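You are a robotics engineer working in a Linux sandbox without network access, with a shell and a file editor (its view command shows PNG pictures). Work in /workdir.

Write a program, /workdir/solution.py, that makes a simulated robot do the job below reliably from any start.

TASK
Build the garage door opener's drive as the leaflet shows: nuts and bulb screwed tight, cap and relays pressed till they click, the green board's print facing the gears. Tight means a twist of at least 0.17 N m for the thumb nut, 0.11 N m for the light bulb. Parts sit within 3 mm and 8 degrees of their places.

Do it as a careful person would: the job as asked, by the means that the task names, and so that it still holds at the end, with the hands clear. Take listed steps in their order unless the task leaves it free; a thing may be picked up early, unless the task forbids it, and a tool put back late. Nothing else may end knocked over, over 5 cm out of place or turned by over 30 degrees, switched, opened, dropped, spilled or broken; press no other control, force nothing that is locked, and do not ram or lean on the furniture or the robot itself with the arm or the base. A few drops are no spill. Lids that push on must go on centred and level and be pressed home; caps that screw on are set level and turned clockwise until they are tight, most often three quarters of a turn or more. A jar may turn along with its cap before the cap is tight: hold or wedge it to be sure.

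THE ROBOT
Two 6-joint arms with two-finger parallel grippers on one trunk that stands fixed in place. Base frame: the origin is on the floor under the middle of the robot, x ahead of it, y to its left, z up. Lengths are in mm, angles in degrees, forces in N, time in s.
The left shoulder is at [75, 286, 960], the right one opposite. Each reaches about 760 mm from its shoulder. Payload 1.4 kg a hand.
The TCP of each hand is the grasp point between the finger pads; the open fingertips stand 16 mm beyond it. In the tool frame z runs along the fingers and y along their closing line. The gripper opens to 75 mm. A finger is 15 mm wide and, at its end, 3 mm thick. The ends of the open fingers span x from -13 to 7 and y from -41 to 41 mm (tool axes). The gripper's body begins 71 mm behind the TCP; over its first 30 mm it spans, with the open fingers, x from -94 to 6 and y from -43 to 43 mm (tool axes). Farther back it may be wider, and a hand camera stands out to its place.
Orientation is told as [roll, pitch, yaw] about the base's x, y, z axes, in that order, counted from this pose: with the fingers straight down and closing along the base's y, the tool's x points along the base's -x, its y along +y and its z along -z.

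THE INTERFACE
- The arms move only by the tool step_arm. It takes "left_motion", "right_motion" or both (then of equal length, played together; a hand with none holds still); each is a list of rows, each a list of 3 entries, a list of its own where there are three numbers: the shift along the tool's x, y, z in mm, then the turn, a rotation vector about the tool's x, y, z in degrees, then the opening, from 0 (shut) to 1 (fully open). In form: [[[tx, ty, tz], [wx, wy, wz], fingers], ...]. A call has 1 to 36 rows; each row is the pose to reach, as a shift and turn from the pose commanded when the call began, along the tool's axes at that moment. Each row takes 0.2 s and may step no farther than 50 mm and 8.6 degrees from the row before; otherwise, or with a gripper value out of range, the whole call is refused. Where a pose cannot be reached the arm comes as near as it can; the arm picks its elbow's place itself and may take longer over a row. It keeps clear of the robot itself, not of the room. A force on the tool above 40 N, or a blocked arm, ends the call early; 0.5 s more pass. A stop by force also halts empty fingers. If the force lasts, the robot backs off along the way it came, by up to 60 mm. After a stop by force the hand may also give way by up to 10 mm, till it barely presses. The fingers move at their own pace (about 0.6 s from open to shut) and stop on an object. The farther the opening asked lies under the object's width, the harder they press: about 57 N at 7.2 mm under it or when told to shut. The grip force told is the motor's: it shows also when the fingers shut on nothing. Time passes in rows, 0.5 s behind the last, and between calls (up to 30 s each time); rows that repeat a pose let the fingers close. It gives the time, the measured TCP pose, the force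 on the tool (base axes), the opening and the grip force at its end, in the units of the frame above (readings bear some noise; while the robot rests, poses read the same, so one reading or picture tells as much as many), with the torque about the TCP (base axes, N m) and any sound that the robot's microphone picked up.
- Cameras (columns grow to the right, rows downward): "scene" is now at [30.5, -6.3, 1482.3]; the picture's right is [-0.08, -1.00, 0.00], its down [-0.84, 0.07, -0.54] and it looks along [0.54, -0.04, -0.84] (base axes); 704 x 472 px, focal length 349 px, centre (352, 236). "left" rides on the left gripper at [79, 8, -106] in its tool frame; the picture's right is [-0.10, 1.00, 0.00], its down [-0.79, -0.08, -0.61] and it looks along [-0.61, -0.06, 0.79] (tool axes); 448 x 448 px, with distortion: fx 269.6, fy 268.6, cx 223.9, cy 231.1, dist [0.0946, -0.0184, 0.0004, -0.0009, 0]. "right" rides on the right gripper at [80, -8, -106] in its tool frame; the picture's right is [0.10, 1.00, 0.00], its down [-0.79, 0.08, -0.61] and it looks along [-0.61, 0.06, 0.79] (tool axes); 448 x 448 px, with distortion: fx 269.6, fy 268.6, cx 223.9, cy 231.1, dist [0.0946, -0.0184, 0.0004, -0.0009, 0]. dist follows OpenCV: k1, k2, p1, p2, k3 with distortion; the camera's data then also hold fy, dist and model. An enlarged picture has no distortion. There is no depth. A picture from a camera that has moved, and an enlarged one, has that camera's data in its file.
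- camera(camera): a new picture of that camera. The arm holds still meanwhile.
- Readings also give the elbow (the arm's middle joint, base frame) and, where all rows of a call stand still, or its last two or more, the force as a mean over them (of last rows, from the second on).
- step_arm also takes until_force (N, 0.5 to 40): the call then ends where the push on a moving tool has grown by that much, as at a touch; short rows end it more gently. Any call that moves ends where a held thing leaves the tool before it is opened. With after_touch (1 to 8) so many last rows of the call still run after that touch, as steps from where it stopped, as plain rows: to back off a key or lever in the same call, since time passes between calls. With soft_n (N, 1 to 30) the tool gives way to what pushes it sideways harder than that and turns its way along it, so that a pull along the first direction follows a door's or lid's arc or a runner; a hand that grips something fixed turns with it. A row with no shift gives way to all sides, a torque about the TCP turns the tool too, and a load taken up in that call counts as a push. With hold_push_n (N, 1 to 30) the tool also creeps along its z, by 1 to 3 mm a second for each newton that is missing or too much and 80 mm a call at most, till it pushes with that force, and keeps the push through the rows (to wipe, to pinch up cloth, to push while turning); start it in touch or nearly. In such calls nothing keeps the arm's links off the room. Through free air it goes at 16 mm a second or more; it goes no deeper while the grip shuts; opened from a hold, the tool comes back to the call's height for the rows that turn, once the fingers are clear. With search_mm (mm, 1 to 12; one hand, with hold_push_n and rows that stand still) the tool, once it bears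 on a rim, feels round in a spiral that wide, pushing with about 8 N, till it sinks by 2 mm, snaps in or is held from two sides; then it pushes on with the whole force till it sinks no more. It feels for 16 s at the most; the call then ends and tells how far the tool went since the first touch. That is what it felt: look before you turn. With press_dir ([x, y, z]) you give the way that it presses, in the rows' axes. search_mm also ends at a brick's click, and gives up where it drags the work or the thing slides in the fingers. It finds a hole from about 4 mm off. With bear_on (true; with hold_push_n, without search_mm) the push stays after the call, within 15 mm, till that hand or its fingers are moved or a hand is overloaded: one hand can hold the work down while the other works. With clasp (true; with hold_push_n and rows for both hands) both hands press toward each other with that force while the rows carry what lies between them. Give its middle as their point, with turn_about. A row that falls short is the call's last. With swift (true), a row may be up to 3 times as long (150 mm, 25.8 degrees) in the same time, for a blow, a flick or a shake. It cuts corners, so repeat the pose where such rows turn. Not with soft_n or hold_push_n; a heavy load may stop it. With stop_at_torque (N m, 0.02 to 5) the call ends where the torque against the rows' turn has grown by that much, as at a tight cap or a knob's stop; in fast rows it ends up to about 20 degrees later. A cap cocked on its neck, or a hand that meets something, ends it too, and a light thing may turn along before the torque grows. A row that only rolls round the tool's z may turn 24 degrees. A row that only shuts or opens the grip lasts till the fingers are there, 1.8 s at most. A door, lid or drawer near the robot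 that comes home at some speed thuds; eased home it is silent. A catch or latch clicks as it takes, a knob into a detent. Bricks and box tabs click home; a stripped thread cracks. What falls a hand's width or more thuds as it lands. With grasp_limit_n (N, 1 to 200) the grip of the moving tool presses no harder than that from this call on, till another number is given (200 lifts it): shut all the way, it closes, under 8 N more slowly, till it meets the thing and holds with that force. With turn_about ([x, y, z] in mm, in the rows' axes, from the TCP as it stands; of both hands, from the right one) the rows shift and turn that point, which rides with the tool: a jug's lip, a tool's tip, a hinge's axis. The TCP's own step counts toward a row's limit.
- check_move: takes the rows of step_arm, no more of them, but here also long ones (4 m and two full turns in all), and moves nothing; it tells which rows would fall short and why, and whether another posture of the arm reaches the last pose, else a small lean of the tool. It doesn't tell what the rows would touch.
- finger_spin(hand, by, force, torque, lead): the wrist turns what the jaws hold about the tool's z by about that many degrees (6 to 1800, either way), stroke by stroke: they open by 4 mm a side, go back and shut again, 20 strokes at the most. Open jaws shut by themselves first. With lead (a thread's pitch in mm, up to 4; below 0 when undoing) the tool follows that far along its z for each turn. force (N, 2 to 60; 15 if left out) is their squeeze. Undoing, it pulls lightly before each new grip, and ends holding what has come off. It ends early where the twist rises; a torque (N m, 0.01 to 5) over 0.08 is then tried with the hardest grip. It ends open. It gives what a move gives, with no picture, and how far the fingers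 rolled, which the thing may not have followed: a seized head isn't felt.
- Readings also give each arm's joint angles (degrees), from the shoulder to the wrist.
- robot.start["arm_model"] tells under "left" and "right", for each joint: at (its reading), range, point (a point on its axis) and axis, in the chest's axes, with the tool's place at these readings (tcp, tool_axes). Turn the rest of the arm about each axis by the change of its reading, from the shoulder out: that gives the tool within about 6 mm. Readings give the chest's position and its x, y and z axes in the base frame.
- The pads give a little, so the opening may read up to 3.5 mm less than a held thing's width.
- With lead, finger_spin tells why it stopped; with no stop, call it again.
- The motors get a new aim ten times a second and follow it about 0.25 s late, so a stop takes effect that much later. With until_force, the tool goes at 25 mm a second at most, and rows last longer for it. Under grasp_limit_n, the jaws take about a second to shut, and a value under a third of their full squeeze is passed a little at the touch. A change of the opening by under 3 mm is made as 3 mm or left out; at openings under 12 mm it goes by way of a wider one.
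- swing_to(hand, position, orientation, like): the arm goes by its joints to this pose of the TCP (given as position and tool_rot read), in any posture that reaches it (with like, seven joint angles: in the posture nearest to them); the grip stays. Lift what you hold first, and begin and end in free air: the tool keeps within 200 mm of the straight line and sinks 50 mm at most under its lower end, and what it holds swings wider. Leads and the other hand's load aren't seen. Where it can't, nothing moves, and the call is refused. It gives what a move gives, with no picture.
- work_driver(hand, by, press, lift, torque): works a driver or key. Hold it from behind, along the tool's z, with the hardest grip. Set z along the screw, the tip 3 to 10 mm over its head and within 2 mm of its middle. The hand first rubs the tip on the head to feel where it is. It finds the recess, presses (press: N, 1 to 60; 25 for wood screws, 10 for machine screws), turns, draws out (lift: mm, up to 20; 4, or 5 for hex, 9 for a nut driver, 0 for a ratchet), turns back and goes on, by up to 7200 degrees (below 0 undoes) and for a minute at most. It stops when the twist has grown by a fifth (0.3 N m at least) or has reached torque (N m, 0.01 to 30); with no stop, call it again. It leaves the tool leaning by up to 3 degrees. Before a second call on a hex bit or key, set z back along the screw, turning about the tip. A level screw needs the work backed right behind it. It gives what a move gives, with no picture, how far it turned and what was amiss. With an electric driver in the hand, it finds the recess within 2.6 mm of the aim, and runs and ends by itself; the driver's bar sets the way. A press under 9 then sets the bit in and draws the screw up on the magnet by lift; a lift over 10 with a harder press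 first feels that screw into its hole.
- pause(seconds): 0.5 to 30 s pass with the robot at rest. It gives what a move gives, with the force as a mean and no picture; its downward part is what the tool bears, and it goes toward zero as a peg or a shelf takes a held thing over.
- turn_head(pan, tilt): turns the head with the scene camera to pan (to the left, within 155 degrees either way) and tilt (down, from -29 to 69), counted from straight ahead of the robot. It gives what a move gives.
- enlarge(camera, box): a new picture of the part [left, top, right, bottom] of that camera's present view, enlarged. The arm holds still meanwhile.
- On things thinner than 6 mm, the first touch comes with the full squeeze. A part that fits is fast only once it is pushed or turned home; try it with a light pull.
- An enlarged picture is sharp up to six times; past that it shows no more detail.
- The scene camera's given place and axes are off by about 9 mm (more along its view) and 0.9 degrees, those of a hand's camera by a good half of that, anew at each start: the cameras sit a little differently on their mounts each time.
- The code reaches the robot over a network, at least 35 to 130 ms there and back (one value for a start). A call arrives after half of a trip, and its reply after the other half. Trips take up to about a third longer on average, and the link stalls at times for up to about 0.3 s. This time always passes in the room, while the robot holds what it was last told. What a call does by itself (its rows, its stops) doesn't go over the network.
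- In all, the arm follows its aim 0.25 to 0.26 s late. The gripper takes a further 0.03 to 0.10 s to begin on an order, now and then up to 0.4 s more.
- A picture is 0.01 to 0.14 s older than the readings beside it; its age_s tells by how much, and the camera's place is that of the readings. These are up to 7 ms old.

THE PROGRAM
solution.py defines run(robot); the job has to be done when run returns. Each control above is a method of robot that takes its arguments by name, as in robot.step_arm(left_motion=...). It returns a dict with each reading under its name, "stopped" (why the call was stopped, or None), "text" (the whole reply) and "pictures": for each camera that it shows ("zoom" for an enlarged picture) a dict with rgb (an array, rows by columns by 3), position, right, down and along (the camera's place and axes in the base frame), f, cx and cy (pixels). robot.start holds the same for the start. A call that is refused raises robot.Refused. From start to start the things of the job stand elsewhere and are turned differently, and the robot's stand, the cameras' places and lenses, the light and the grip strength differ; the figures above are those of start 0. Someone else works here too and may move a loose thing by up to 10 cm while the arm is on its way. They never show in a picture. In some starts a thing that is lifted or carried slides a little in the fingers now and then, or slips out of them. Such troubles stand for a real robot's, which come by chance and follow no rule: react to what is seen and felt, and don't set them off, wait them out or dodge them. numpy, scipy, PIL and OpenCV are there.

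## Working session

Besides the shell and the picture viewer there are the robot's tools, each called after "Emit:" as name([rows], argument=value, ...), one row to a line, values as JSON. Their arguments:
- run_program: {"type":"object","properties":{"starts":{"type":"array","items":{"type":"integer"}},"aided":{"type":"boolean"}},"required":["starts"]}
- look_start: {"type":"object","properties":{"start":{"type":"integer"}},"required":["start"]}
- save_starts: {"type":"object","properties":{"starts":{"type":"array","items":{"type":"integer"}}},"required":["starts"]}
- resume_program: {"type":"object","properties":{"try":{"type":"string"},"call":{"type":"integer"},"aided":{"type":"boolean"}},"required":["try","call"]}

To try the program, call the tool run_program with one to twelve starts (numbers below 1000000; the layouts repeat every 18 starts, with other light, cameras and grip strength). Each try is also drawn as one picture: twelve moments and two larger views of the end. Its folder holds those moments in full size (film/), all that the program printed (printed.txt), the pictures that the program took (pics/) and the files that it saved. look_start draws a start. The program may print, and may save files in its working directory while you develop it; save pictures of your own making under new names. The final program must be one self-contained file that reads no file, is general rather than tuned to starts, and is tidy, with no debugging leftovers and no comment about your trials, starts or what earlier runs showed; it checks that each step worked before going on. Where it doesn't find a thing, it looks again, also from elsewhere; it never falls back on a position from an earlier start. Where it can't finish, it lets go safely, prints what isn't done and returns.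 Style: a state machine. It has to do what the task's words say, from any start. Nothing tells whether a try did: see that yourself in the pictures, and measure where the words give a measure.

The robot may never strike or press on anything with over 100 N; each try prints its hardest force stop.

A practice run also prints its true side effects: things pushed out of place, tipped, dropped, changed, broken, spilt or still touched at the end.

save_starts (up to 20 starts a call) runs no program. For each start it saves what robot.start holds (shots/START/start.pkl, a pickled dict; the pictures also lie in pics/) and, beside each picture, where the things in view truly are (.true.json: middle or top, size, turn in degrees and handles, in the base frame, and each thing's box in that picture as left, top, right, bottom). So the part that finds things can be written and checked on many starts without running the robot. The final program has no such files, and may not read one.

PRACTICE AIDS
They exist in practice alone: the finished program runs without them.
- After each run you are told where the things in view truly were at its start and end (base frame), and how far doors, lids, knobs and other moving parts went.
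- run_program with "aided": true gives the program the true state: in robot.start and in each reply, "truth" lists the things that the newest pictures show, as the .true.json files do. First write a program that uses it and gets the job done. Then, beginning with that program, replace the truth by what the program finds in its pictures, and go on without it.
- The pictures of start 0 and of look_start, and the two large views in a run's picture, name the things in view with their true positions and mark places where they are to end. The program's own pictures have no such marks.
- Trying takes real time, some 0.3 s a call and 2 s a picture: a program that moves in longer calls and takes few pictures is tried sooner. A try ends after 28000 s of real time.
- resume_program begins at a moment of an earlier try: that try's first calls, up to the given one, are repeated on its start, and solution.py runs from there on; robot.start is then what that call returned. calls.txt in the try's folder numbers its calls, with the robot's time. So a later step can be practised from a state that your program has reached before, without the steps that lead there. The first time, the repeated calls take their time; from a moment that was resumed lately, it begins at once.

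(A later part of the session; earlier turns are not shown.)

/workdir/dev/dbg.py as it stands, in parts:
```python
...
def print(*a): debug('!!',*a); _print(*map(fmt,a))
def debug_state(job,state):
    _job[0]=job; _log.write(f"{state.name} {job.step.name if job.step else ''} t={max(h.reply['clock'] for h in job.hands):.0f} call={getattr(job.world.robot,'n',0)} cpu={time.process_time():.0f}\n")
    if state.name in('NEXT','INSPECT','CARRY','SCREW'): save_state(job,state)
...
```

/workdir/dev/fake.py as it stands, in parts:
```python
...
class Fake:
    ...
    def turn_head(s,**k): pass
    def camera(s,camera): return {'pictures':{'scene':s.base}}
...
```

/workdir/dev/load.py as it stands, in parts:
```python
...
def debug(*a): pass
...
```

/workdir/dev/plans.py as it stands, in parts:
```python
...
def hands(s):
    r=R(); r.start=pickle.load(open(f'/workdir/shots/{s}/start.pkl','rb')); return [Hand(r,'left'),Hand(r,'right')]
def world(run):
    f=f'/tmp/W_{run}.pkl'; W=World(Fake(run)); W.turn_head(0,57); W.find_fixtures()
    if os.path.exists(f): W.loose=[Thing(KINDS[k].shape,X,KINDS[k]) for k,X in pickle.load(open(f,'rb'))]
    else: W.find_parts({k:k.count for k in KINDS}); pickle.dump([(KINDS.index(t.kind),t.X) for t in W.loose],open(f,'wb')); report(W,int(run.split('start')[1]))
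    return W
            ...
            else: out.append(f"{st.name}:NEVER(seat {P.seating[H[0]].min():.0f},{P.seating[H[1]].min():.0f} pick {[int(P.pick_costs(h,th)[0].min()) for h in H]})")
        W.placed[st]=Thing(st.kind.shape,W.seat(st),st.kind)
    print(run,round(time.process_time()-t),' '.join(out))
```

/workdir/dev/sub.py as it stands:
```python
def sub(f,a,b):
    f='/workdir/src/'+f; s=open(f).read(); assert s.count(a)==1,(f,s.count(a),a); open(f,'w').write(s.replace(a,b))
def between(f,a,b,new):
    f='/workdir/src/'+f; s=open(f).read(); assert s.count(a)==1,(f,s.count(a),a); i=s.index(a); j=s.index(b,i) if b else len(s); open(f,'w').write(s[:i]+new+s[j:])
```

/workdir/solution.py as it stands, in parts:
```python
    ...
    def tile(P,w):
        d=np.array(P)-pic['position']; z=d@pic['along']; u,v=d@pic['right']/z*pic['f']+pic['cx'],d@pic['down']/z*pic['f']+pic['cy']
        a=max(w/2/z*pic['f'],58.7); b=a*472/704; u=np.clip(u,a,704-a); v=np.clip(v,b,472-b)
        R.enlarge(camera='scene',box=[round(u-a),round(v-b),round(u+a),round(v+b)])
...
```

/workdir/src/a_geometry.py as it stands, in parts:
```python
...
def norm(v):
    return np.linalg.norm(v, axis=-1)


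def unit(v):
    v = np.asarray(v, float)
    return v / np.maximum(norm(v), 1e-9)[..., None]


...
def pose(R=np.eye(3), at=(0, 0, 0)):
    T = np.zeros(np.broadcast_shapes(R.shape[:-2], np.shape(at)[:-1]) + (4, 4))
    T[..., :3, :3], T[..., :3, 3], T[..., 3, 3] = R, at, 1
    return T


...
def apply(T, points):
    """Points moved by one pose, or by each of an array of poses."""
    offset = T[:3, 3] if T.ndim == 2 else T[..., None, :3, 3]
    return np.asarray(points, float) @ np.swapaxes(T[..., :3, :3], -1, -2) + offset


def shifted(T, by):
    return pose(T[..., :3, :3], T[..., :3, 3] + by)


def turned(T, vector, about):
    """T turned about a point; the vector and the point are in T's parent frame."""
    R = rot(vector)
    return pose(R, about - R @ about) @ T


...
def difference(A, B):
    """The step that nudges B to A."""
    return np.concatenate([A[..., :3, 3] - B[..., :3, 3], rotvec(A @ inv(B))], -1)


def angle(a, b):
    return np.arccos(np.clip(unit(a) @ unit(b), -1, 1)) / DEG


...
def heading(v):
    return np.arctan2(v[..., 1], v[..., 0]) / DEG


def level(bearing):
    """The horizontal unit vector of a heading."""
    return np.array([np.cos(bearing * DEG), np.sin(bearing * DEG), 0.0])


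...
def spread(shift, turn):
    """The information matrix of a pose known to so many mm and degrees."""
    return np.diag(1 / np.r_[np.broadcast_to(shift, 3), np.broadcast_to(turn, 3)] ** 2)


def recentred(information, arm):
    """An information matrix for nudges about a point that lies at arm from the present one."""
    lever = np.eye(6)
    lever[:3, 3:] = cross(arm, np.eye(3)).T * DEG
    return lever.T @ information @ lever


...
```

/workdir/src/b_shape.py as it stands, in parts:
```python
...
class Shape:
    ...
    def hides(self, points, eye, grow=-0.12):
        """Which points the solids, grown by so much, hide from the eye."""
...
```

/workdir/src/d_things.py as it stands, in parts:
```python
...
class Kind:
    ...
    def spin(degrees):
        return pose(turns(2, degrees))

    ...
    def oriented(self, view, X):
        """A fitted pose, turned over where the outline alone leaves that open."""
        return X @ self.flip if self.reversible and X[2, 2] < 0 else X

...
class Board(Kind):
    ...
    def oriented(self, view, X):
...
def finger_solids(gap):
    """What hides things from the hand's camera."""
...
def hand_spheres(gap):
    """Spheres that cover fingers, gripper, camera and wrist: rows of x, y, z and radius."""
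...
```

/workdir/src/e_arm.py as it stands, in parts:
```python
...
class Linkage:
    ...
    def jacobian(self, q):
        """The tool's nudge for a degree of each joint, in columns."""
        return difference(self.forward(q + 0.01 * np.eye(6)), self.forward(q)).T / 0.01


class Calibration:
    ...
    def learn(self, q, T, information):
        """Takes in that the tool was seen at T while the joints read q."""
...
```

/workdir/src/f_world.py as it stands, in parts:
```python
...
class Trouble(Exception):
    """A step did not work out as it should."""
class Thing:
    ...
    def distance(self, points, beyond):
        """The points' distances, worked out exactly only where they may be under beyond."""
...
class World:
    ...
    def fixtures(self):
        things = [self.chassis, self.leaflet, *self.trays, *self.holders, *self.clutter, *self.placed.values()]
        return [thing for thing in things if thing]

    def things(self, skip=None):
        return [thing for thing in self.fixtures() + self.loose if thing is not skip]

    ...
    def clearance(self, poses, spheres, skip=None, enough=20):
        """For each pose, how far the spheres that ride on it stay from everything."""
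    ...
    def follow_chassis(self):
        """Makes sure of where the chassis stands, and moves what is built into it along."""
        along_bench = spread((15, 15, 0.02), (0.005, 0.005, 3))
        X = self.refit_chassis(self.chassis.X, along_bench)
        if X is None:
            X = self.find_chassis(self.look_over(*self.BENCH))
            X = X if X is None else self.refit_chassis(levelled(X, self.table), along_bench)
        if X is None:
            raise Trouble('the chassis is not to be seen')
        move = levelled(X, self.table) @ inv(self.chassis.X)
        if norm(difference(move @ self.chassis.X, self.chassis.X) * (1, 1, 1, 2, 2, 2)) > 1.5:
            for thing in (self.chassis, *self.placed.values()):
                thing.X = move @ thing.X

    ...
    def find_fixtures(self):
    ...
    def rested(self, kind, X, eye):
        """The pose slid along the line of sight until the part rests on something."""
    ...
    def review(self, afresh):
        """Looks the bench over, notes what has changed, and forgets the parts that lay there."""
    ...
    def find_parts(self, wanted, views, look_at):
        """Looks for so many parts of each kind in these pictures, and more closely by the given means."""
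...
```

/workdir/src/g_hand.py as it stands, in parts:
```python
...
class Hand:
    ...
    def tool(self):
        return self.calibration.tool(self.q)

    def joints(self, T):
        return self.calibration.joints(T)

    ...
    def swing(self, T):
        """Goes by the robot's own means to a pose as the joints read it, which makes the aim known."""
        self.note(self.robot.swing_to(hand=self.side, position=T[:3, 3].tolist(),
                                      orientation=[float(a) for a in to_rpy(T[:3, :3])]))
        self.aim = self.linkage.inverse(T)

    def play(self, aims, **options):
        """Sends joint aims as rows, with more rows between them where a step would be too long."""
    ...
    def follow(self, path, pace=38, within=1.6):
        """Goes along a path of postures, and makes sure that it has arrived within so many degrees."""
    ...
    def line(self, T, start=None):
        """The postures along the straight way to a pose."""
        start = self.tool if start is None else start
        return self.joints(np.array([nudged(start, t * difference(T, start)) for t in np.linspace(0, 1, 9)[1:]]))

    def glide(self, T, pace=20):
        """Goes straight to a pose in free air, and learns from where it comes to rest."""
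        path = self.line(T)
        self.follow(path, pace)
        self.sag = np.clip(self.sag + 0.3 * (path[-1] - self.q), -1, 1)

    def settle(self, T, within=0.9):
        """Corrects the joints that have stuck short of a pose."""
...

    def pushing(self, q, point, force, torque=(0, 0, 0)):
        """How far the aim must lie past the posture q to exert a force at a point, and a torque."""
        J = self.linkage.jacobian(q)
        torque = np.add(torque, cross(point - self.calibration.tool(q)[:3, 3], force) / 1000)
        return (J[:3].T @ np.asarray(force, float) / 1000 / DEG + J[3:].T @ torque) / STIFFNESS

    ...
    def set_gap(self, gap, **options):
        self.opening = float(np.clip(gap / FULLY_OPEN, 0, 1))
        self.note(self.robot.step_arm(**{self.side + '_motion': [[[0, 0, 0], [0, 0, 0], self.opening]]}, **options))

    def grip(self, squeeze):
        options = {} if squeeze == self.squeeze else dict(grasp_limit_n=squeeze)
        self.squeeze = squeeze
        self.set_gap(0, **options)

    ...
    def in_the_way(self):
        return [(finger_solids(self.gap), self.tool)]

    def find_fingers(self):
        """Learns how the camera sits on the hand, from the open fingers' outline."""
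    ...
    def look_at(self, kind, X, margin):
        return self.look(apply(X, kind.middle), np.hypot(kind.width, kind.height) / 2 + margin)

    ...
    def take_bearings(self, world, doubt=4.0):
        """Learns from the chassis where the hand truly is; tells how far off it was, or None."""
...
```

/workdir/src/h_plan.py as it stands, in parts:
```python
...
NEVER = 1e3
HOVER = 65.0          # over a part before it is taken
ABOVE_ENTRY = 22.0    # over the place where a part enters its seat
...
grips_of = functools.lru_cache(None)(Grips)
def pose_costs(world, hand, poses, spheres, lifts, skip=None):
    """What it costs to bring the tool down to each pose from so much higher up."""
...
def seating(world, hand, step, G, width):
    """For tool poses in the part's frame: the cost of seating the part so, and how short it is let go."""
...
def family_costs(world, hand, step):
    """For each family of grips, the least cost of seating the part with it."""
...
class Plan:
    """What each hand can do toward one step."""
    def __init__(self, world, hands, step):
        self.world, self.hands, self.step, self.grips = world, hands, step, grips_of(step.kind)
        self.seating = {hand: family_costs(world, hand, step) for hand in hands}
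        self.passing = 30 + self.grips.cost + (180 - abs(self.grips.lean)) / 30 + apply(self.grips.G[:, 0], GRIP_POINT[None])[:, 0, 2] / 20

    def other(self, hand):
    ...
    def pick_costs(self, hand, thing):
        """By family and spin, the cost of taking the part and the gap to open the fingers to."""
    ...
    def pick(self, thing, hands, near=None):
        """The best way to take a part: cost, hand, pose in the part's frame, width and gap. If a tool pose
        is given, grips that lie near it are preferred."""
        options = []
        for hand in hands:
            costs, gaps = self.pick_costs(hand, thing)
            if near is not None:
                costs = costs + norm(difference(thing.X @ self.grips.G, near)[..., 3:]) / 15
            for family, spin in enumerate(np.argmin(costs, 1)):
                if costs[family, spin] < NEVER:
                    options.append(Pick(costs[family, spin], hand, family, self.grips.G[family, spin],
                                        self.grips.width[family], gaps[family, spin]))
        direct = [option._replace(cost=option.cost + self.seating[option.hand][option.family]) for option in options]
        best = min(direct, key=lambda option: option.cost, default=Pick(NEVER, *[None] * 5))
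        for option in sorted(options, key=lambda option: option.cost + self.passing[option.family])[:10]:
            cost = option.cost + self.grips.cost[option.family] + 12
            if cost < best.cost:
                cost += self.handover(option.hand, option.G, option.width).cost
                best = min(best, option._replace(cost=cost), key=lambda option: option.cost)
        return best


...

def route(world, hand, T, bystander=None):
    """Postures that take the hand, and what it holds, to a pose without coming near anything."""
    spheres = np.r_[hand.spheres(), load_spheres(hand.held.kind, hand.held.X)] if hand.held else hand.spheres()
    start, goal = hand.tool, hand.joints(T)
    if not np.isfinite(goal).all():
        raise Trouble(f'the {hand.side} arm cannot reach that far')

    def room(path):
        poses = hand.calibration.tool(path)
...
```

View /tmp/a.png

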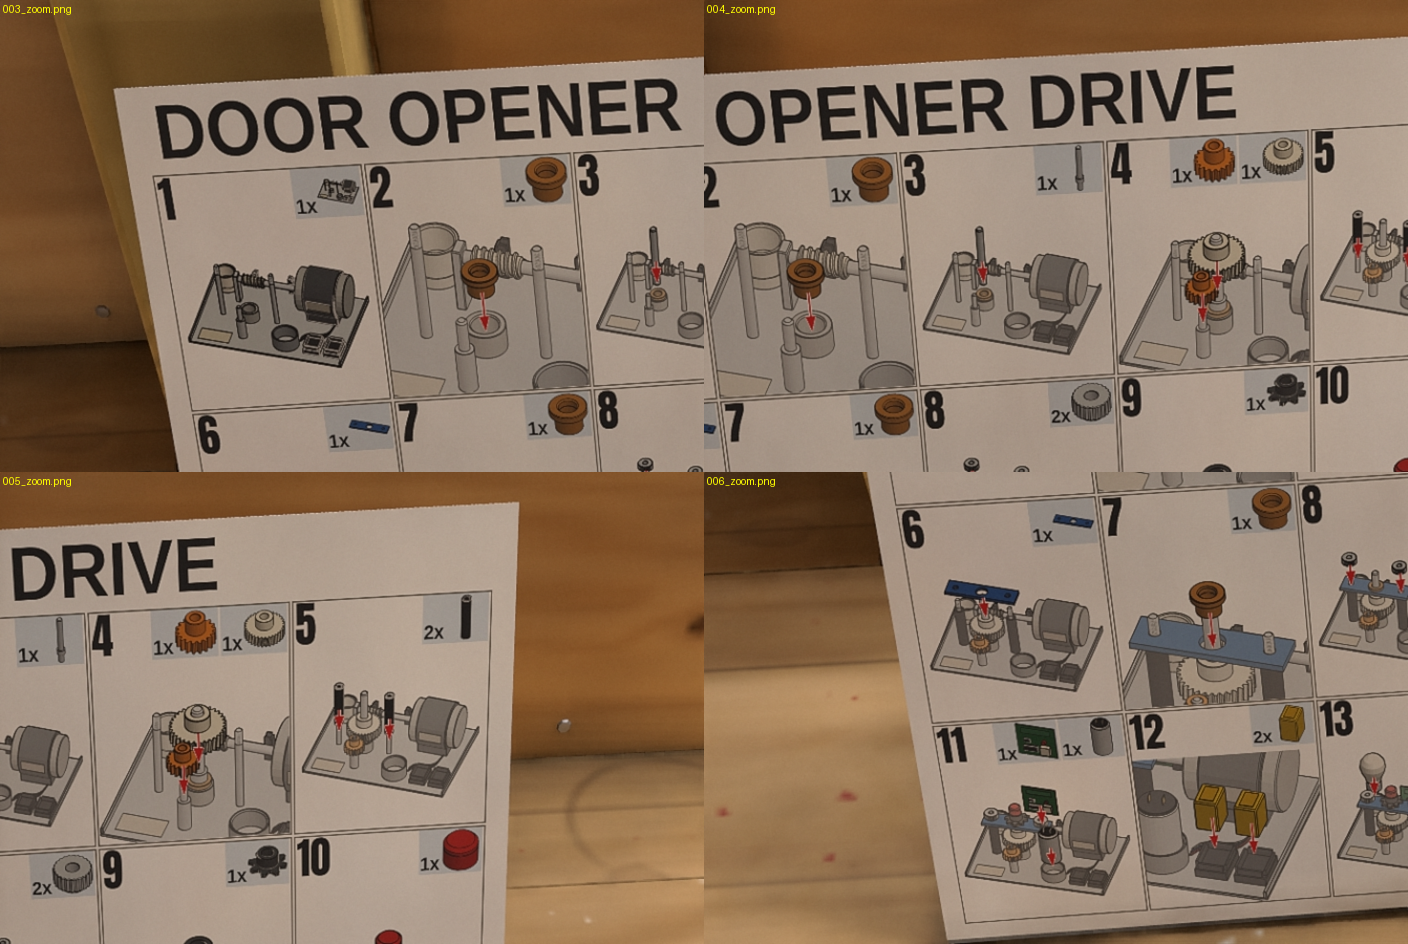

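```bash
cd /workdir/dev; cat > /tmp/e.py <<'EOF'
from sub import *
sub('h_plan.py','''        self.seating = {hand: family_costs(world, hand, step) for hand in hands}
''','''        self.seating = {hand: family_costs(world, hand, step) for hand in hands}
        self.failures = {hand: np.zeros(len(self.grips.G)) for hand in hands}
''')
sub('h_plan.py','''            costs, gaps = self.pick_costs(hand, thing)
''','''            costs, gaps = self.pick_costs(hand, thing)
            costs = costs + 4 * self.failures[hand][:, None]
''')
sub('h_plan.py','''def route(world''','''def viewpoint(world, hand, thing, earlier):
    """The cost and the tool's pose of a close look at a part's side and face, unlike the earlier views."""
    kind, middle = thing.kind, thing.middle
    outward, size = heading(middle - hand.linkage.base), max(kind.height, kind.width)
    turn, lean, far = np.array(list(itertools.product(range(-90, 91, 15), range(0, 61, 10), (0, 30, 70)))).T
    poses = pose(aim(outward + turn, lean), middle) @ pose(at=-np.outer(45 + size / 2 + far, EZ) - 42 * EX)
    eyes = (poses @ hand.mount)[:, :3, 3]
    costs = pose_costs(world, hand, poses, hand_spheres(FULLY_OPEN) + (0, 0, 0, 8), (0, 20)) + far / 25 + abs(turn) / 90
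    costs += 25 * (abs(unit(eyes - middle) @ thing.X[:3, :3] @ kind.face) - 0.7) ** 2
    for view in earlier:
        costs += np.maximum(0, 40 - angle(eyes - middle, view.T[:3, 3] - middle)) / 3
    skin, others = apply(thing.X, kind.skin[::4]), world.fixtures() + [other for other in world.loose if other is not thing]
    others = [(other.shape, inv(other.X)) for other in others if other.distance(middle[None], 0)[0] < 120]
    best = np.argsort(costs)[:60]
    for k in best:
        hidden = [shape.hides(apply(back, skin), apply(back, eyes[k]), -1.0) for shape, back in others]
        costs[k] += 12 * np.any(hidden, 0).mean()
    k = best[np.argmin(costs[best])]
    return costs[k], poses[k]


def resting_place(world, hand):
    """The tool's pose that puts the held part down on a free spot of a tray, as steadily as can be."""
    kind = hand.held.kind
    grid = [(x, y, TRAY_TOP) for x in range(-75, 76, 25) for y in range(-75, 76, 25)]
    spots = np.concatenate([apply(tray.X, grid) for tray in world.trays])
    rings = [np.c_[radius * AROUND + 6 * EZ, np.zeros(8)] for radius in range(5, 66, 10)]
    room = np.cumprod([world.clearance(pose(at=spots), ring) > 5 for ring in rings], 0).sum(0)
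    crowding = 3 * np.maximum(0, max(kind.width, kind.height) / 20 + 3 - room) + abs(norm(spots - hand.linkage.base) - 480) / 30
    R = aim(*np.array(list(itertools.product(range(-90, 91, 30), range(-30, 81, 5), range(-45, 46, 15)))).T)
    X = pose(R) @ hand.held.X
    ups = np.concatenate([(rest @ kind.spins[:, :3, :3])[:, 2] for rest in kind.rests])
    unsteady = np.arccos(np.minimum((X[:, 2, :3] @ ups.T).max(1), 1)) / DEG / 2 + 2 * (R[:, 2, 2] - X[:, 2, 2])
    foot = np.c_[apply(X, kind.middle[None])[:, 0, :2], apply(X, kind.skin)[..., 2].min(1)]
    best = np.argsort(crowding)[:4]
    poses = pose(R, spots[best, None] - foot)
    costs = pose_costs(world, hand, poses, hand_spheres(hand.gap + 10), (1, HOVER)) + unsteady + crowding[best, None]
    if costs.min() >= NEVER:
        raise Trouble('there is no place to put the part down')
    return poses.reshape(-1, 4, 4)[np.argmin(costs)]


Stroke = collections.namedtuple('Stroke', 'cost hand G width angles')


def plan_stroke(world, hands, step):
    """The hand and grip with which a part can be turned farthest, and the part's angles through a stroke."""
    grips, best = grips_of(step.kind), Stroke(NEVER, *[None] * 4)
    width, pitch = grips.width[0], 360 / len(step.kind.spins)
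    families = np.flatnonzero(grips.square & (grips.width == width) & (grips.cost < 2) & (abs(grips.lean) <= 60))
    for hand in hands:
        poses = shifted(world.seat(step), EZ) @ grips.G[families]
        free = pose_costs(world, hand, poses, hand_spheres(width + 11), (0, step.rest + 12)) < 4
        for family, row in zip(families, free):
            for first in np.flatnonzero(row & ~np.roll(row, 1)):
                count = min(np.argmin(np.roll(row, -first)), 10)
                cost = grips.cost[family] + abs(grips.lean[family]) / 12 - count
                if count > 2 and cost < best.cost:
                    best = Stroke(cost, hand, grips.G[family, 0], width, pitch * (first + np.linspace(count - 1, 0, 2 * count)))
    if best.cost >= NEVER:
        raise Trouble('no hand can turn the part')
    return best


def route(world''')
sub('h_plan.py','''world.fixtures() + [other for other in world.loose if other is not thing]''','''world.things(thing)''')
sub('g_hand.py','''    def pushing(self''','''    def relax(self):
        """Takes off any push."""
        if self.aim is None:
            self.swing(self.read_pose)
        elif abs(self.aim - self.q - self.sag).max() > 1:
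            self.play(np.linspace(self.aim, self.q + self.sag, 4)[1:])

    def back_off(self):
        """Goes straight back to where it last was free."""
        if self.retreat is not None:
            self.relax()
            self.follow(self.line(self.retreat), 14, within=3)
            self.retreat = None

    def exerted(self):
        """The force and the torque about the TCP that the joints' give stands for."""
        J = self.linkage.jacobian(self.q) * np.repeat([1 / 1000 / DEG, 1], 3)[:, None]
        return np.linalg.solve(J.T, (self.aim - self.q - self.sag) * STIFFNESS)

    def pushing(self''')
EOF
python /tmp/e.py
cat > /workdir/src/j_job.py <<'EOF'
# ---------------------------------------------------------------------------------------------
# The job, as a state machine
# ---------------------------------------------------------------------------------------------
State = enum.Enum('State', 'SURVEY CALIBRATE NEXT LOCATE STUDY APPROACH GRASP INSPECT HANDOVER SET_DOWN CARRY '
                           'INSERT PRESS START_THREAD RELEASE VERIFY SCREW RECOVER FINISH DONE')
SEEN = 0.42           # the least score of a sighting that is believed


class Job:
    TROUBLES_PER_STEP, HANDOVERS_PER_PICK = 10, 3

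    def __init__(self, robot):
        self.world = World(robot)
        self.hands = [Hand(robot, 'left'), Hand(robot, 'right')]
        self.todo = list(STEPS)
        self.step = self.plan = self.hand = self.part = self.pick = None
        self.spin, self.short, self.width = np.eye(4), 0.0, 0.0
        self.troubles = self.handovers = self.insertions = 0
        self.fastened = False

    def run(self, state=State.SURVEY):
        while state is not State.DONE:
            try:
                debug_state(self, state)
                state = getattr(self, state.name.lower())()
            except (Trouble, self.world.robot.Refused) as trouble:
                print(f'{self.step.name if self.step else "setting up"}: {trouble}')
                self.troubles += 1
                if self.troubles > self.TROUBLES_PER_STEP + 3:
                    break
                state = State.RECOVER if self.step and self.troubles <= self.TROUBLES_PER_STEP else State.FINISH
        print('not done: ' + ', '.join(step.name for step in self.todo) if self.todo else 'the drive is built')

    @property
    def kind(self):
        return self.step.kind

    def travel(self, hand, T):
        other = self.hands[self.hands[0] is hand]
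        hand.follow(route(self.world, hand, T, other))

    def park(self, *hands):
        for hand in hands:
            if norm(hand.tool[:3, 3] - hand.home[:3, 3]) > 30:
                self.travel(hand, hand.home)

    def missing(self):
        """How many parts of each kind are neither built in nor known to lie somewhere."""
        return collections.Counter(step.kind for step in self.todo) - collections.Counter(t.kind for t in self.world.loose)

    def bearings(self, hand, doubt=4.0):
        if hand.take_bearings(self.world, doubt) is None and hand.take_bearings(self.world, 15.0) is None:
            raise Trouble('the chassis is not to be seen')

    def sight(self, hand, thing, shift=3.0, turn=4.0, rivals=()):
        """Fits a part that is not in the hand, in a new picture."""
        view = hand.look_at(thing.kind, thing.X, 6 + 3 * shift)
        others = self.world.in_the_way(view, thing.middle, thing)
        return view, hand.sight(thing.kind, view, thing.X, others, shift, turn, rivals)

    def view_closely(self, thing, earlier):
        """Takes the hand that is best placed for it to where it sees a part well."""
        options = [(*viewpoint(self.world, hand, thing, earlier), hand) for hand in self.hands]
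        cost, T, hand = min(options, key=lambda option: option[0] + norm(thing.middle - option[2].linkage.base) / 60)
        if cost >= NEVER:
            raise Trouble('no hand gets near the part')
        self.park(self.plan.other(hand))
        hand.set_gap(FULLY_OPEN)
        self.travel(hand, T)
        return hand

    # Getting to know the bench and the hands

    def survey(self):
        world = self.world
        for hand in self.hands:
            hand.swing(hand.home)
        for pan, tilt in World.HEAD_POSES:
            world.turn_head(pan, tilt)
            if world.find_fixtures():
                world.review(afresh=True)
                world.find_parts(self.missing(), world.views, world.look_at)
                return State.CALIBRATE
        raise Trouble('the chassis and its trays are not to be seen')

    def calibrate(self):
        over = self.world.chassis.X[:3, 3] + 190 * EZ
        for hand in self.hands:
            hand.set_gap(FULLY_OPEN)
            bearing, doubt, fingers = heading(over - hand.linkage.base), 20.0, hand.find_fingers()
            for turn, lean, back in ((0, 20, 130), (35, 25, 90), (-35, 25, 90), (0, 45, 20)):
                self.travel(hand, pose(aim(bearing + turn, lean), over - back * level(bearing + turn / 2)))
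                fingers = fingers or hand.find_fingers()
                if fingers and hand.take_bearings(self.world, doubt) is not None:
                    doubt = 8.0
            self.park(hand)
            if not hand.calibration.sightings:
                raise Trouble(f'the {hand.side} camera finds neither its fingers nor the chassis')
        return State.NEXT

    def next(self):
        if not self.todo:
            return State.FINISH
        self.step, self.troubles, self.fastened = self.todo[0], 0, False
        self.plan = Plan(self.world, self.hands, self.step)
        return State.LOCATE

    # Finding and taking a part

    def locate(self):
        world = self.world
        self.park(*self.hands)
        world.review(afresh=not self.missing())
        world.follow_chassis()
        world.find_parts(self.missing(), world.views, world.look_at)
        if not any(thing.kind is self.kind for thing in world.loose):
            world.loose.clear()
            world.find_parts(collections.Counter([self.kind]), world.views, world.look_at)
            world.find_parts(self.missing(), world.views, world.look_at)
        parts = [thing for thing in world.loose if thing.kind is self.kind]
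        if not parts:
            raise Trouble('the part is not to be seen')
        self.part = min(parts, key=lambda thing: (not self.near_seat(thing.X, 15), self.plan.pick(thing, self.hands).cost)
                        ) if len(parts) > 1 else parts[0]
        return State.STUDY

    def rivals(self):
        """The other poses in which the part might lie."""
        kind, middle = self.kind, self.part.middle
        return [([kind.at(R, middle) for R in kind.rests], 0.7, 0.02), ([kind.at(R, middle) for R in kind.leans], 8, -0.04)]

    def adopt(self, hand, seen):
        """Takes a hand's sighting as the part's pose, and sets the hand right by where the part must rest."""
        kind, world, before = self.kind, self.world, hand.tool
        middle = apply(seen, kind.middle)
        for point, eye in ((self.part.middle, world.camera.T[:3, 3]), (middle, middle + 500 * EZ)):
            expected = apply(world.rested(kind, kind.at(seen[:3, :3], point), eye), kind.middle)
            if norm(expected - middle) < 8:
                hand.calibration.learn(hand.q, shifted(before, expected - middle), recentred(spread(1.5, 2), before[:3, 3] - middle))
                break
        self.part.X = hand.tool @ inv(before) @ seen

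    def study(self):
        part, kind, views = self.part, self.kind, []
        while len(views) < 3:
            hand = self.view_closely(part, views)
            view, match = self.sight(hand, part, 6, 6, self.rivals())
            views.append(view)
            if match.score > SEEN:
                self.adopt(hand, kind.oriented(view, match.X))
                if abs(unit(view.T[:3, 3] - part.middle) @ part.X[:3, :3] @ kind.face) > 0.42 or len(views) == 3:
                    self.hand = hand
                    return State.VERIFY if self.near_seat(part.X, 4) else State.APPROACH
            elif len(views) > 1:
                break
        self.world.mistakes.append((kind, part.middle))
        self.world.loose.remove(part)
        raise Trouble('the part is not where it seemed to be')

    def approach(self):
        part = self.part
        self.pick = self.plan.pick(part, self.hands)
        if self.pick.cost >= NEVER:
            raise Trouble('no hand can take the part')
        hand = self.hand = self.pick.hand
        self.park(self.plan.other(hand))
        hand.set_gap(max(self.pick.gap, 55))
        self.travel(hand, shifted(part.X @ self.pick.G, HOVER * EZ))
        match = self.sight(hand, part, 5, 4)[1]
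        if match.score < SEEN:
            raise Trouble('the part is no longer where it was')
        self.adopt(hand, match.X)
        again = self.plan.pick(part, [hand], near=hand.tool)
        self.pick = again if again.cost < NEVER else self.pick
        debug('pick', hand.side, self.pick.cost, 'lean', self.plan.grips.lean[self.pick.family], 'width', self.pick.width, self.pick.gap,
              'seat', self.plan.seating[hand][self.pick.family], 'tilt', angle(part.X[:3, 2], EZ), part.middle)
        if norm(difference(part.X @ self.pick.G, hand.tool)[3:]) > 15:
            self.travel(hand, shifted(part.X @ self.pick.G, HOVER * EZ))
        hand.retreat = shifted(part.X @ self.pick.G, HOVER * EZ)
        hand.set_gap(self.pick.gap if self.pick.gap > 40 else 40)
        hand.glide(shifted(part.X @ self.pick.G, 32 * EZ))
        match = self.sight(hand, part)[1]
        if match.score < SEEN:
            raise Trouble('the part is no longer where it was')
        part.X = match.X
        return State.GRASP

    def close_on(self, hand, X, G, width):
        """Shuts the fingers on a part, and checks by their gap that they have it."""
        hand.follow(hand.line(X @ G), 10, within=2.5)
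        hand.settle(X @ G, 1.3)
        debug('reached', apply(inv(X @ G), hand.tool[:3, 3]))
        hand.grip(self.kind.squeeze)
        debug('closed', hand.gap, width, apply(inv(X @ G), hand.tool[:3, 3]))
        if not -7 < hand.gap - width < 3 or hand.gap < 0.3:
            raise Trouble('the fingers did not close on the part')
        hand.held, self.width = Thing(self.kind.shape, inv(hand.tool) @ X, self.kind), hand.gap + 1
        hand.held.X[1, 3] = inv(G)[1, 3]

    def grasp(self):
        hand = self.hand
        self.plan.failures[hand] += abs(self.plan.grips.lean - self.plan.grips.lean[self.pick.family]) < 15
        hand.set_gap(self.pick.gap)
        self.close_on(hand, self.part.X, self.pick.G, self.pick.width)
        self.world.loose.remove(self.part)
        self.handovers = self.insertions = 0
        hand.back_off()
        return State.INSPECT

    def has_part(self, hand):
        return hand.held is not None and hand.gap > max(0.3, self.width - 9)

    def check_hold(self, hand, thorough=False):
        """Looks how the part sits in the fingers; tells by how far its ends have moved in them."""
        if not self.has_part(hand):
            raise Trouble('the part has left the fingers')
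        kind, X = self.kind, hand.tool @ hand.held.X
        point, axis = apply(hand.tool, GRIP_POINT), hand.tool[:3, 1]
        view = hand.look_at(kind, X, 14)
        swung = [([turned(X, axis * a, point)], 3, -0.01) for a in (-8, -4, 4, 8)]
        match = hand.sight(kind, view, X, [], 2.5, 3, swung if thorough else ())
        if match.score < 0.5:
            swung = [([turned(X, axis * a, point) for a in range(-60, 61, 10)], 8, -0.04)]
            match = max(match, hand.sight(kind, view, X, [], 6, 6, swung), key=lambda m: m.evidence)
        if match.score < SEEN - 0.05:
            raise Trouble('the part is not to be seen in the fingers')
        hand.held.X = inv(hand.tool) @ match.X
        ends = [0 * EZ, kind.height * EZ]
        return norm(apply(match.X, ends) - apply(X, ends)).max()

    def inspect(self):
        hand = self.hand
        self.check_hold(hand, thorough=True)
        costs, shorts = seating(self.world, hand, self.step, self.kind.spins @ inv(hand.held.X), self.width)
        best = np.argmin(costs)
        debug('seat cost', costs[best], shorts[best], 'held', hand.held.X[:3, 3], hand.held.X[:3, 2])
        if costs[best] >= NEVER:
            return State.HANDOVER if self.handovers < self.HANDOVERS_PER_PICK else State.SET_DOWN
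        self.spin, self.short = self.kind.spins[best], shorts[best]
        return State.CARRY if self.insertions < 3 else State.SET_DOWN

    def handover(self):
        giver, taker = self.hand, self.plan.other(self.hand)
        self.handovers += 1
        handover = self.plan.handover(giver, inv(giver.held.X), self.width)
        if handover.cost >= NEVER:
            return State.SET_DOWN
        self.park(taker)
        self.travel(giver, handover.giving)
        if self.check_hold(giver) > 4:
            return State.INSPECT
        X = giver.tool @ giver.held.X
        taker.set_gap(max(handover.width + 14, 55))
        self.travel(taker, X @ handover.G @ pose(at=-HOVER * EZ))
        taker.retreat = taker.tool
        for back, shift in ((HOVER, 6.0), (28, 3.0)):
            if back < HOVER:
                taker.set_gap(max(handover.width + 14, 40))
                taker.glide(X @ handover.G @ pose(at=-back * EZ))
            fingers = [(finger_solids(giver.gap), X @ inv(giver.held.X))]
            match = taker.sight(self.kind, taker.look_at(self.kind, X, 6 + 3 * shift), X, fingers, shift, 1.5)
            if match.score < SEEN - 0.05:
                raise Trouble('the other hand does not see the part')
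            X = match.X
        taker.set_gap(max(handover.width + 9, 16))
        self.close_on(taker, X, handover.G, handover.width)
        giver.held, giver.retreat, taker.retreat, self.hand = None, giver.tool @ pose(at=-50 * EZ), None, taker
        giver.set_gap(max(giver.gap + 10, 16))
        giver.back_off()
        self.park(giver)
        return State.INSPECT

    def put_down(self, hand):
        T = resting_place(self.world, hand)
        self.travel(hand, shifted(T, HOVER * EZ))
        hand.retreat = hand.tool
        hand.follow(hand.line(shifted(T, -3 * EZ)), 8, within=4)
        self.world.loose.append(Thing(self.kind.shape, T @ hand.held.X, self.kind))
        self.let_go(hand)

    def set_down(self):
        self.put_down(self.hand)
        raise Trouble('the part has been put down to be taken anew')

    def let_go(self, hand):
        """Takes off any push, opens the fingers and lifts them clear."""
        hand.relax()
        hand.set_gap(max(self.width + 7, 15))
        hand.held = None
        hand.back_off()

    # Seating it

    def over_seat(self, height, aside=(0, 0, 0), twist=0.0):
        """The tool's pose that has the held part so high over its seat."""
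        X = self.world.seat(self.step) @ self.spin @ self.kind.spin(twist)
        return shifted(X, height * EZ + aside) @ inv(self.hand.held.X)

    def off_seat(self):
        """Where the held part's foot is, counted from its seat."""
        return (self.hand.tool @ self.hand.held.X)[:3, 3] - self.world.seat(self.step)[:3, 3]

    def misplaced(self, X):
        """How far the part at X is from its seat sideways and upward, and by what angle it is turned from it."""
        kind, seat = self.kind, self.world.seat(self.step)
        off = apply(X, kind.middle) - apply(seat, kind.middle)
        ways = np.array([X, X @ kind.flip][:1 + kind.reversible])
        if kind.round:
            return norm(off[:2]), off[2], angle(ways[:, :3, 2], EZ).min()
        return norm(off[:2]), off[2], norm(difference(ways[:, None] @ kind.spins, seat)[..., 3:]).min()

    def near_seat(self, X, within):
        aside, up, turn = self.misplaced(X)
        return aside < within and -within < up < within + self.step.rest * bool(self.step.twist) and turn < 2.4 * within

    def carry(self):
        self.travel(self.hand, self.over_seat(self.step.clear + ABOVE_ENTRY))
        self.bearings(self.hand, 6.0)
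        return State.INSPECT if self.check_hold(self.hand) > 4 else State.INSERT

    def bear_down(self, force, twists=(0, 0, 0, 0), aside=(0, 0, 0)):
        """Pushes the held part down, twisting it to and fro."""
        hand, height = self.hand, self.off_seat()[2]
        path = hand.joints(np.array([self.over_seat(height, aside, twist) for twist in twists]))
        if not np.isfinite(path).all():
            path = np.tile(hand.q, (len(twists), 1))
        push = hand.pushing(hand.q, self.world.seat(self.step)[:3, 3] + height * EZ, -force * EZ)
        aims = path + hand.sag + push + np.clip(4 * np.diff(np.r_[path[:1], path], axis=0), -FRICTION, FRICTION)
        hand.play([(hand.aim + aims[0]) / 2, *aims])

    def lower(self, aside):
        """Lowers the held part toward its seat, working it past what it catches on. Tells if it has arrived."""
        hand, step = self.hand, self.step
        goal, stalls, drift = self.short + step.rest, 0, np.zeros(3)
        twists = (6 if self.kind.round else 2) * np.array([0, 1, 0, -1, 0, 1, 0, -1, 0])
        while stalls < 4:
            before = self.off_seat()
            if stalls:
                self.bear_down(2 + stalls, twists, aside + drift)
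                drift -= 0.8 * (self.off_seat() - aside) * (1, 1, 0)
            else:
                stage = 11 if before[2] > step.entry - 5 else 25
                hand.follow(hand.line(self.over_seat(max(before[2] - stage, self.short - 2), aside)), stage / 2.2, within=5)
            off = self.off_seat()
            debug('lowered', stalls, off, 'entry', step.entry)
            if norm(off[:2]) > 4.5 + off[2] / 30:
                return False
            if off[2] < min(goal + 2, step.entry - 3):
                return True
            stalls = 0 if before[2] - off[2] > (2.5 if stalls else 7.5) else stalls + 1
        return off[2] < min(goal + 4, step.entry - 4)

    def insert(self):
        hand, step = self.hand, self.step
        self.insertions += 1
        hand.retreat = self.over_seat(step.clear + ABOVE_ENTRY)
        for attempt in range(7):
            aside = 1.5 * level(137 * attempt + 60 * self.insertions) * (attempt > 0)
            hand.glide(self.over_seat(step.entry + 5, aside), 10)
            self.bearings(hand)
            if attempt and self.check_hold(hand) > 4:
                hand.back_off()
                return State.INSPECT
            for _ in range(3):
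                if norm((self.off_seat() - aside)[:2]) < 0.8:
                    break
                hand.settle(self.over_seat(step.entry + 5, aside), 0)
            debug('aligned', attempt, self.off_seat(), aside)
            if self.lower(aside):
                return State.PRESS if step.click else State.START_THREAD if step.twist else State.RELEASE
            hand.relax()
            hand.follow(hand.line(shifted(hand.tool, (step.entry + 5 - self.off_seat()[2]) * EZ)), 8, within=3)
        raise Trouble('the part does not go in')

    def press(self):
        hand = self.hand
        hand.sounds = ''
        for force in (7, 12, 17, 22, 27, 32):
            self.bear_down(force)
            debug('press', force, self.off_seat(), hand.sounds, hand.reply[hand.side + '_contact_force'])
            if 'click' in hand.sounds:
                self.fastened = True
                return State.RELEASE
            if norm(self.off_seat()[:2]) > 5:
                break
        return State.RELEASE

    def start_thread(self):
        """Gives the part its first turn before it is let go."""
        hand = self.hand
        twists = -np.arange(0, 120, 7.0)
        poses = np.array([self.over_seat(self.off_seat()[2], twist=twist) for twist in twists])
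        free = np.r_[pose_costs(self.world, hand, poses, hand_spheres(self.width + 7), (0, 25)) < 8, False]
        twists = twists[:max(1, np.argmin(free))]
        self.bear_down(3, twists)
        self.spin = self.spin @ self.kind.spin(twists[-1])
        hand.retreat = shifted(hand.tool, 25 * EZ)
        debug('started', twists[-1], self.off_seat(), hand.exerted())
        return State.RELEASE

    def release(self):
        hand, world = self.hand, self.world
        self.part = Thing(self.kind.shape, world.seat(self.step) @ self.spin, self.kind)
        if self.step.twist:
            self.part.X[2, 3] += self.off_seat()[2]
        world.loose.append(self.part)
        hand.retreat = shifted(hand.tool, min(40, hand.retreat[2, 3] - hand.tool[2, 3]) * EZ)
        self.let_go(hand)
        return State.VERIFY

    def verify(self):
        """Looks whether the part sits where it should, from other sides too if the first view leaves doubt."""
        hand, part, views = self.hand, self.part, []
        hand.set_gap(max(hand.gap, 55))
        while len(views) < 3:
            hand = self.view_closely(part, views) if views else hand
            self.bearings(hand, 6.0 if views else 4.0)
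            view, match = self.sight(hand, part, 4, 3)
            views.append(view)
            debug('verify', match.score, apply(inv(self.world.chassis.X), match.X[:3, 3]) - self.step.seat[:3, 3], np.array(self.misplaced(match.X)))
            if match.score > SEEN and self.near_seat(match.X, 2.8):
                part.X, self.hand = match.X, hand
                return State.SCREW if self.step.twist and not self.fastened else self.built_in()
        self.world.loose.remove(part)
        raise Trouble('the part does not sit in its place')

    def built_in(self):
        self.world.loose.remove(self.part)
        self.part.X = self.world.seat(self.step) @ self.spin
        self.world.placed[self.step] = self.part
        self.todo.remove(self.step)
        return State.NEXT

    def screw(self):
        return self.built_in()

    # Trouble and the end

    def free_hands(self):
        for hand in self.hands:
            if not self.has_part(hand):
                hand.held = None
                if hand.retreat is not None and hand.opening == 0:
                    hand.relax()
                    hand.set_gap(max(hand.gap + 9, 16))
        for hand in sorted(self.hands, key=lambda hand: hand.held is not None):
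            hand.back_off()
        return next((hand for hand in self.hands if hand.held), None)

    def recover(self):
        holder = self.free_hands()
        if holder is None:
            return State.LOCATE
        self.hand = holder
        self.park(self.plan.other(holder))
        return State.INSPECT if self.troubles % 3 else State.SET_DOWN

    def finish(self):
        holder = self.free_hands()
        if holder:
            self.put_down(holder)
        if self.world.chassis:
            self.park(*self.hands)
        return State.DONE


def run(robot):
    Job(robot).run()
EOF
python - <<'EOF'
import re
s=open('/workdir/dev/fake.py').read()
s=s.replace("W.find_parts({k:k.count for k in KINDS})","W.review(True); W.find_parts({k:k.count for k in KINDS},W.views,W.look_at)")
open('/workdir/dev/fake.py','w').write(s)
s=open('/workdir/dev/plans.py').read()
s=s.replace("W.find_parts({k:k.count for k in KINDS})","W.review(True); W.find_parts({k:k.count for k in KINDS},W.views,W.look_at)")
s=s.replace("        W.placed[st]=","""        if c and min(viewpoint(W,h,th,[])[0] for h in H)>8: out.append('view%.0f'%min(viewpoint(W,h,th,[])[0] for h in H))
        if st.twist:
            try: k=plan_stroke(W,H,st); out.append(f'<{k.hand.side[0]}{np.ptp(k.angles):.0f}@{angle(-k.G[:3,2],EZ):.0f}>')
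            except Trouble: out.append('<NOSTROKE>')
        W.placed[st]=""")
open('/workdir/dev/plans.py','w').write(s)
EOF
rm -f /tmp/W_*.pkl; export OMP_NUM_THREADS=1; (python plans.py 008_start{0,1,2,3,4,5,6,7,8} > /tmp/p0.txt 2>&1 &  python plans.py 011_start{9,10,11,12,13,14,15,16,17} > /tmp/p1.txt 2>&1; wait); cat /tmp/p0.txt /tmp/p1.txt
```

```text
0 17 chassis [-1.9  4.6 -4.9  0.5] bulb? [ 666. -431.  758.] t79; spacer? [567. 193. 785.] t0
Traceback (most recent call last):
  File "/workdir/dev/plans.py", line 19, in <module>
    if c and min(viewpoint(W,h,th,[])[0] for h in H)>8: out.append('view%.0f'%min(viewpoint(W,h,th,[])[0] for h in H))
             ~~~^^^^^^^^^^^^^^^^^^^^^^^^^^^^^^^^^^^^
  File "/workdir/dev/plans.py", line 19, in <genexpr>
    if c and min(viewpoint(W,h,th,[])[0] for h in H)>8: out.append('view%.0f'%min(viewpoint(W,h,th,[])[0] for h in H))
                 ^^^^^^^^^
NameError: name 'viewpoint' is not defined
9 17 chassis [ -3.4  13.9 -10.8   0.3] plate d[ 12.  15. -21.] t0/0; board d[ 8. -1. -2.] t0/1; relay? [ 530. -228.  760.] t88; bushing d[  4.   6. -12.] t0/0; bushing d[  5.   7. -12.] t0/0; bulb? [ 681. -226.  758.] t79; capacitor d[ 6. -1. -2.] t0/0; spacer d[  8.   9. -12.] t0/0; spacer d[  8.   7. -12.] t0/0; shaft d[  8.  11. -12.] t0/0
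Traceback (most recent call last):
  File "/workdir/dev/plans.py", line 19, in <module>
    if c and min(viewpoint(W,h,th,[])[0] for h in H)>8: out.append('view%.0f'%min(viewpoint(W,h,th,[])[0] for h in H))
             ~~~^^^^^^^^^^^^^^^^^^^^^^^^^^^^^^^^^^^^
  File "/workdir/dev/plans.py", line 19, in <genexpr>
    if c and min(viewpoint(W,h,th,[])[0] for h in H)>8: out.append('view%.0f'%min(viewpoint(W,h,th,[])[0] for h in H))
                 ^^^^^^^^^
NameError: name 'viewpoint' is not definedTraceback (most recent call last):
  File "/tmp/e.py", line 1, in <module>
    from sub import *
ModuleNotFoundError: No module named 'sub'
```

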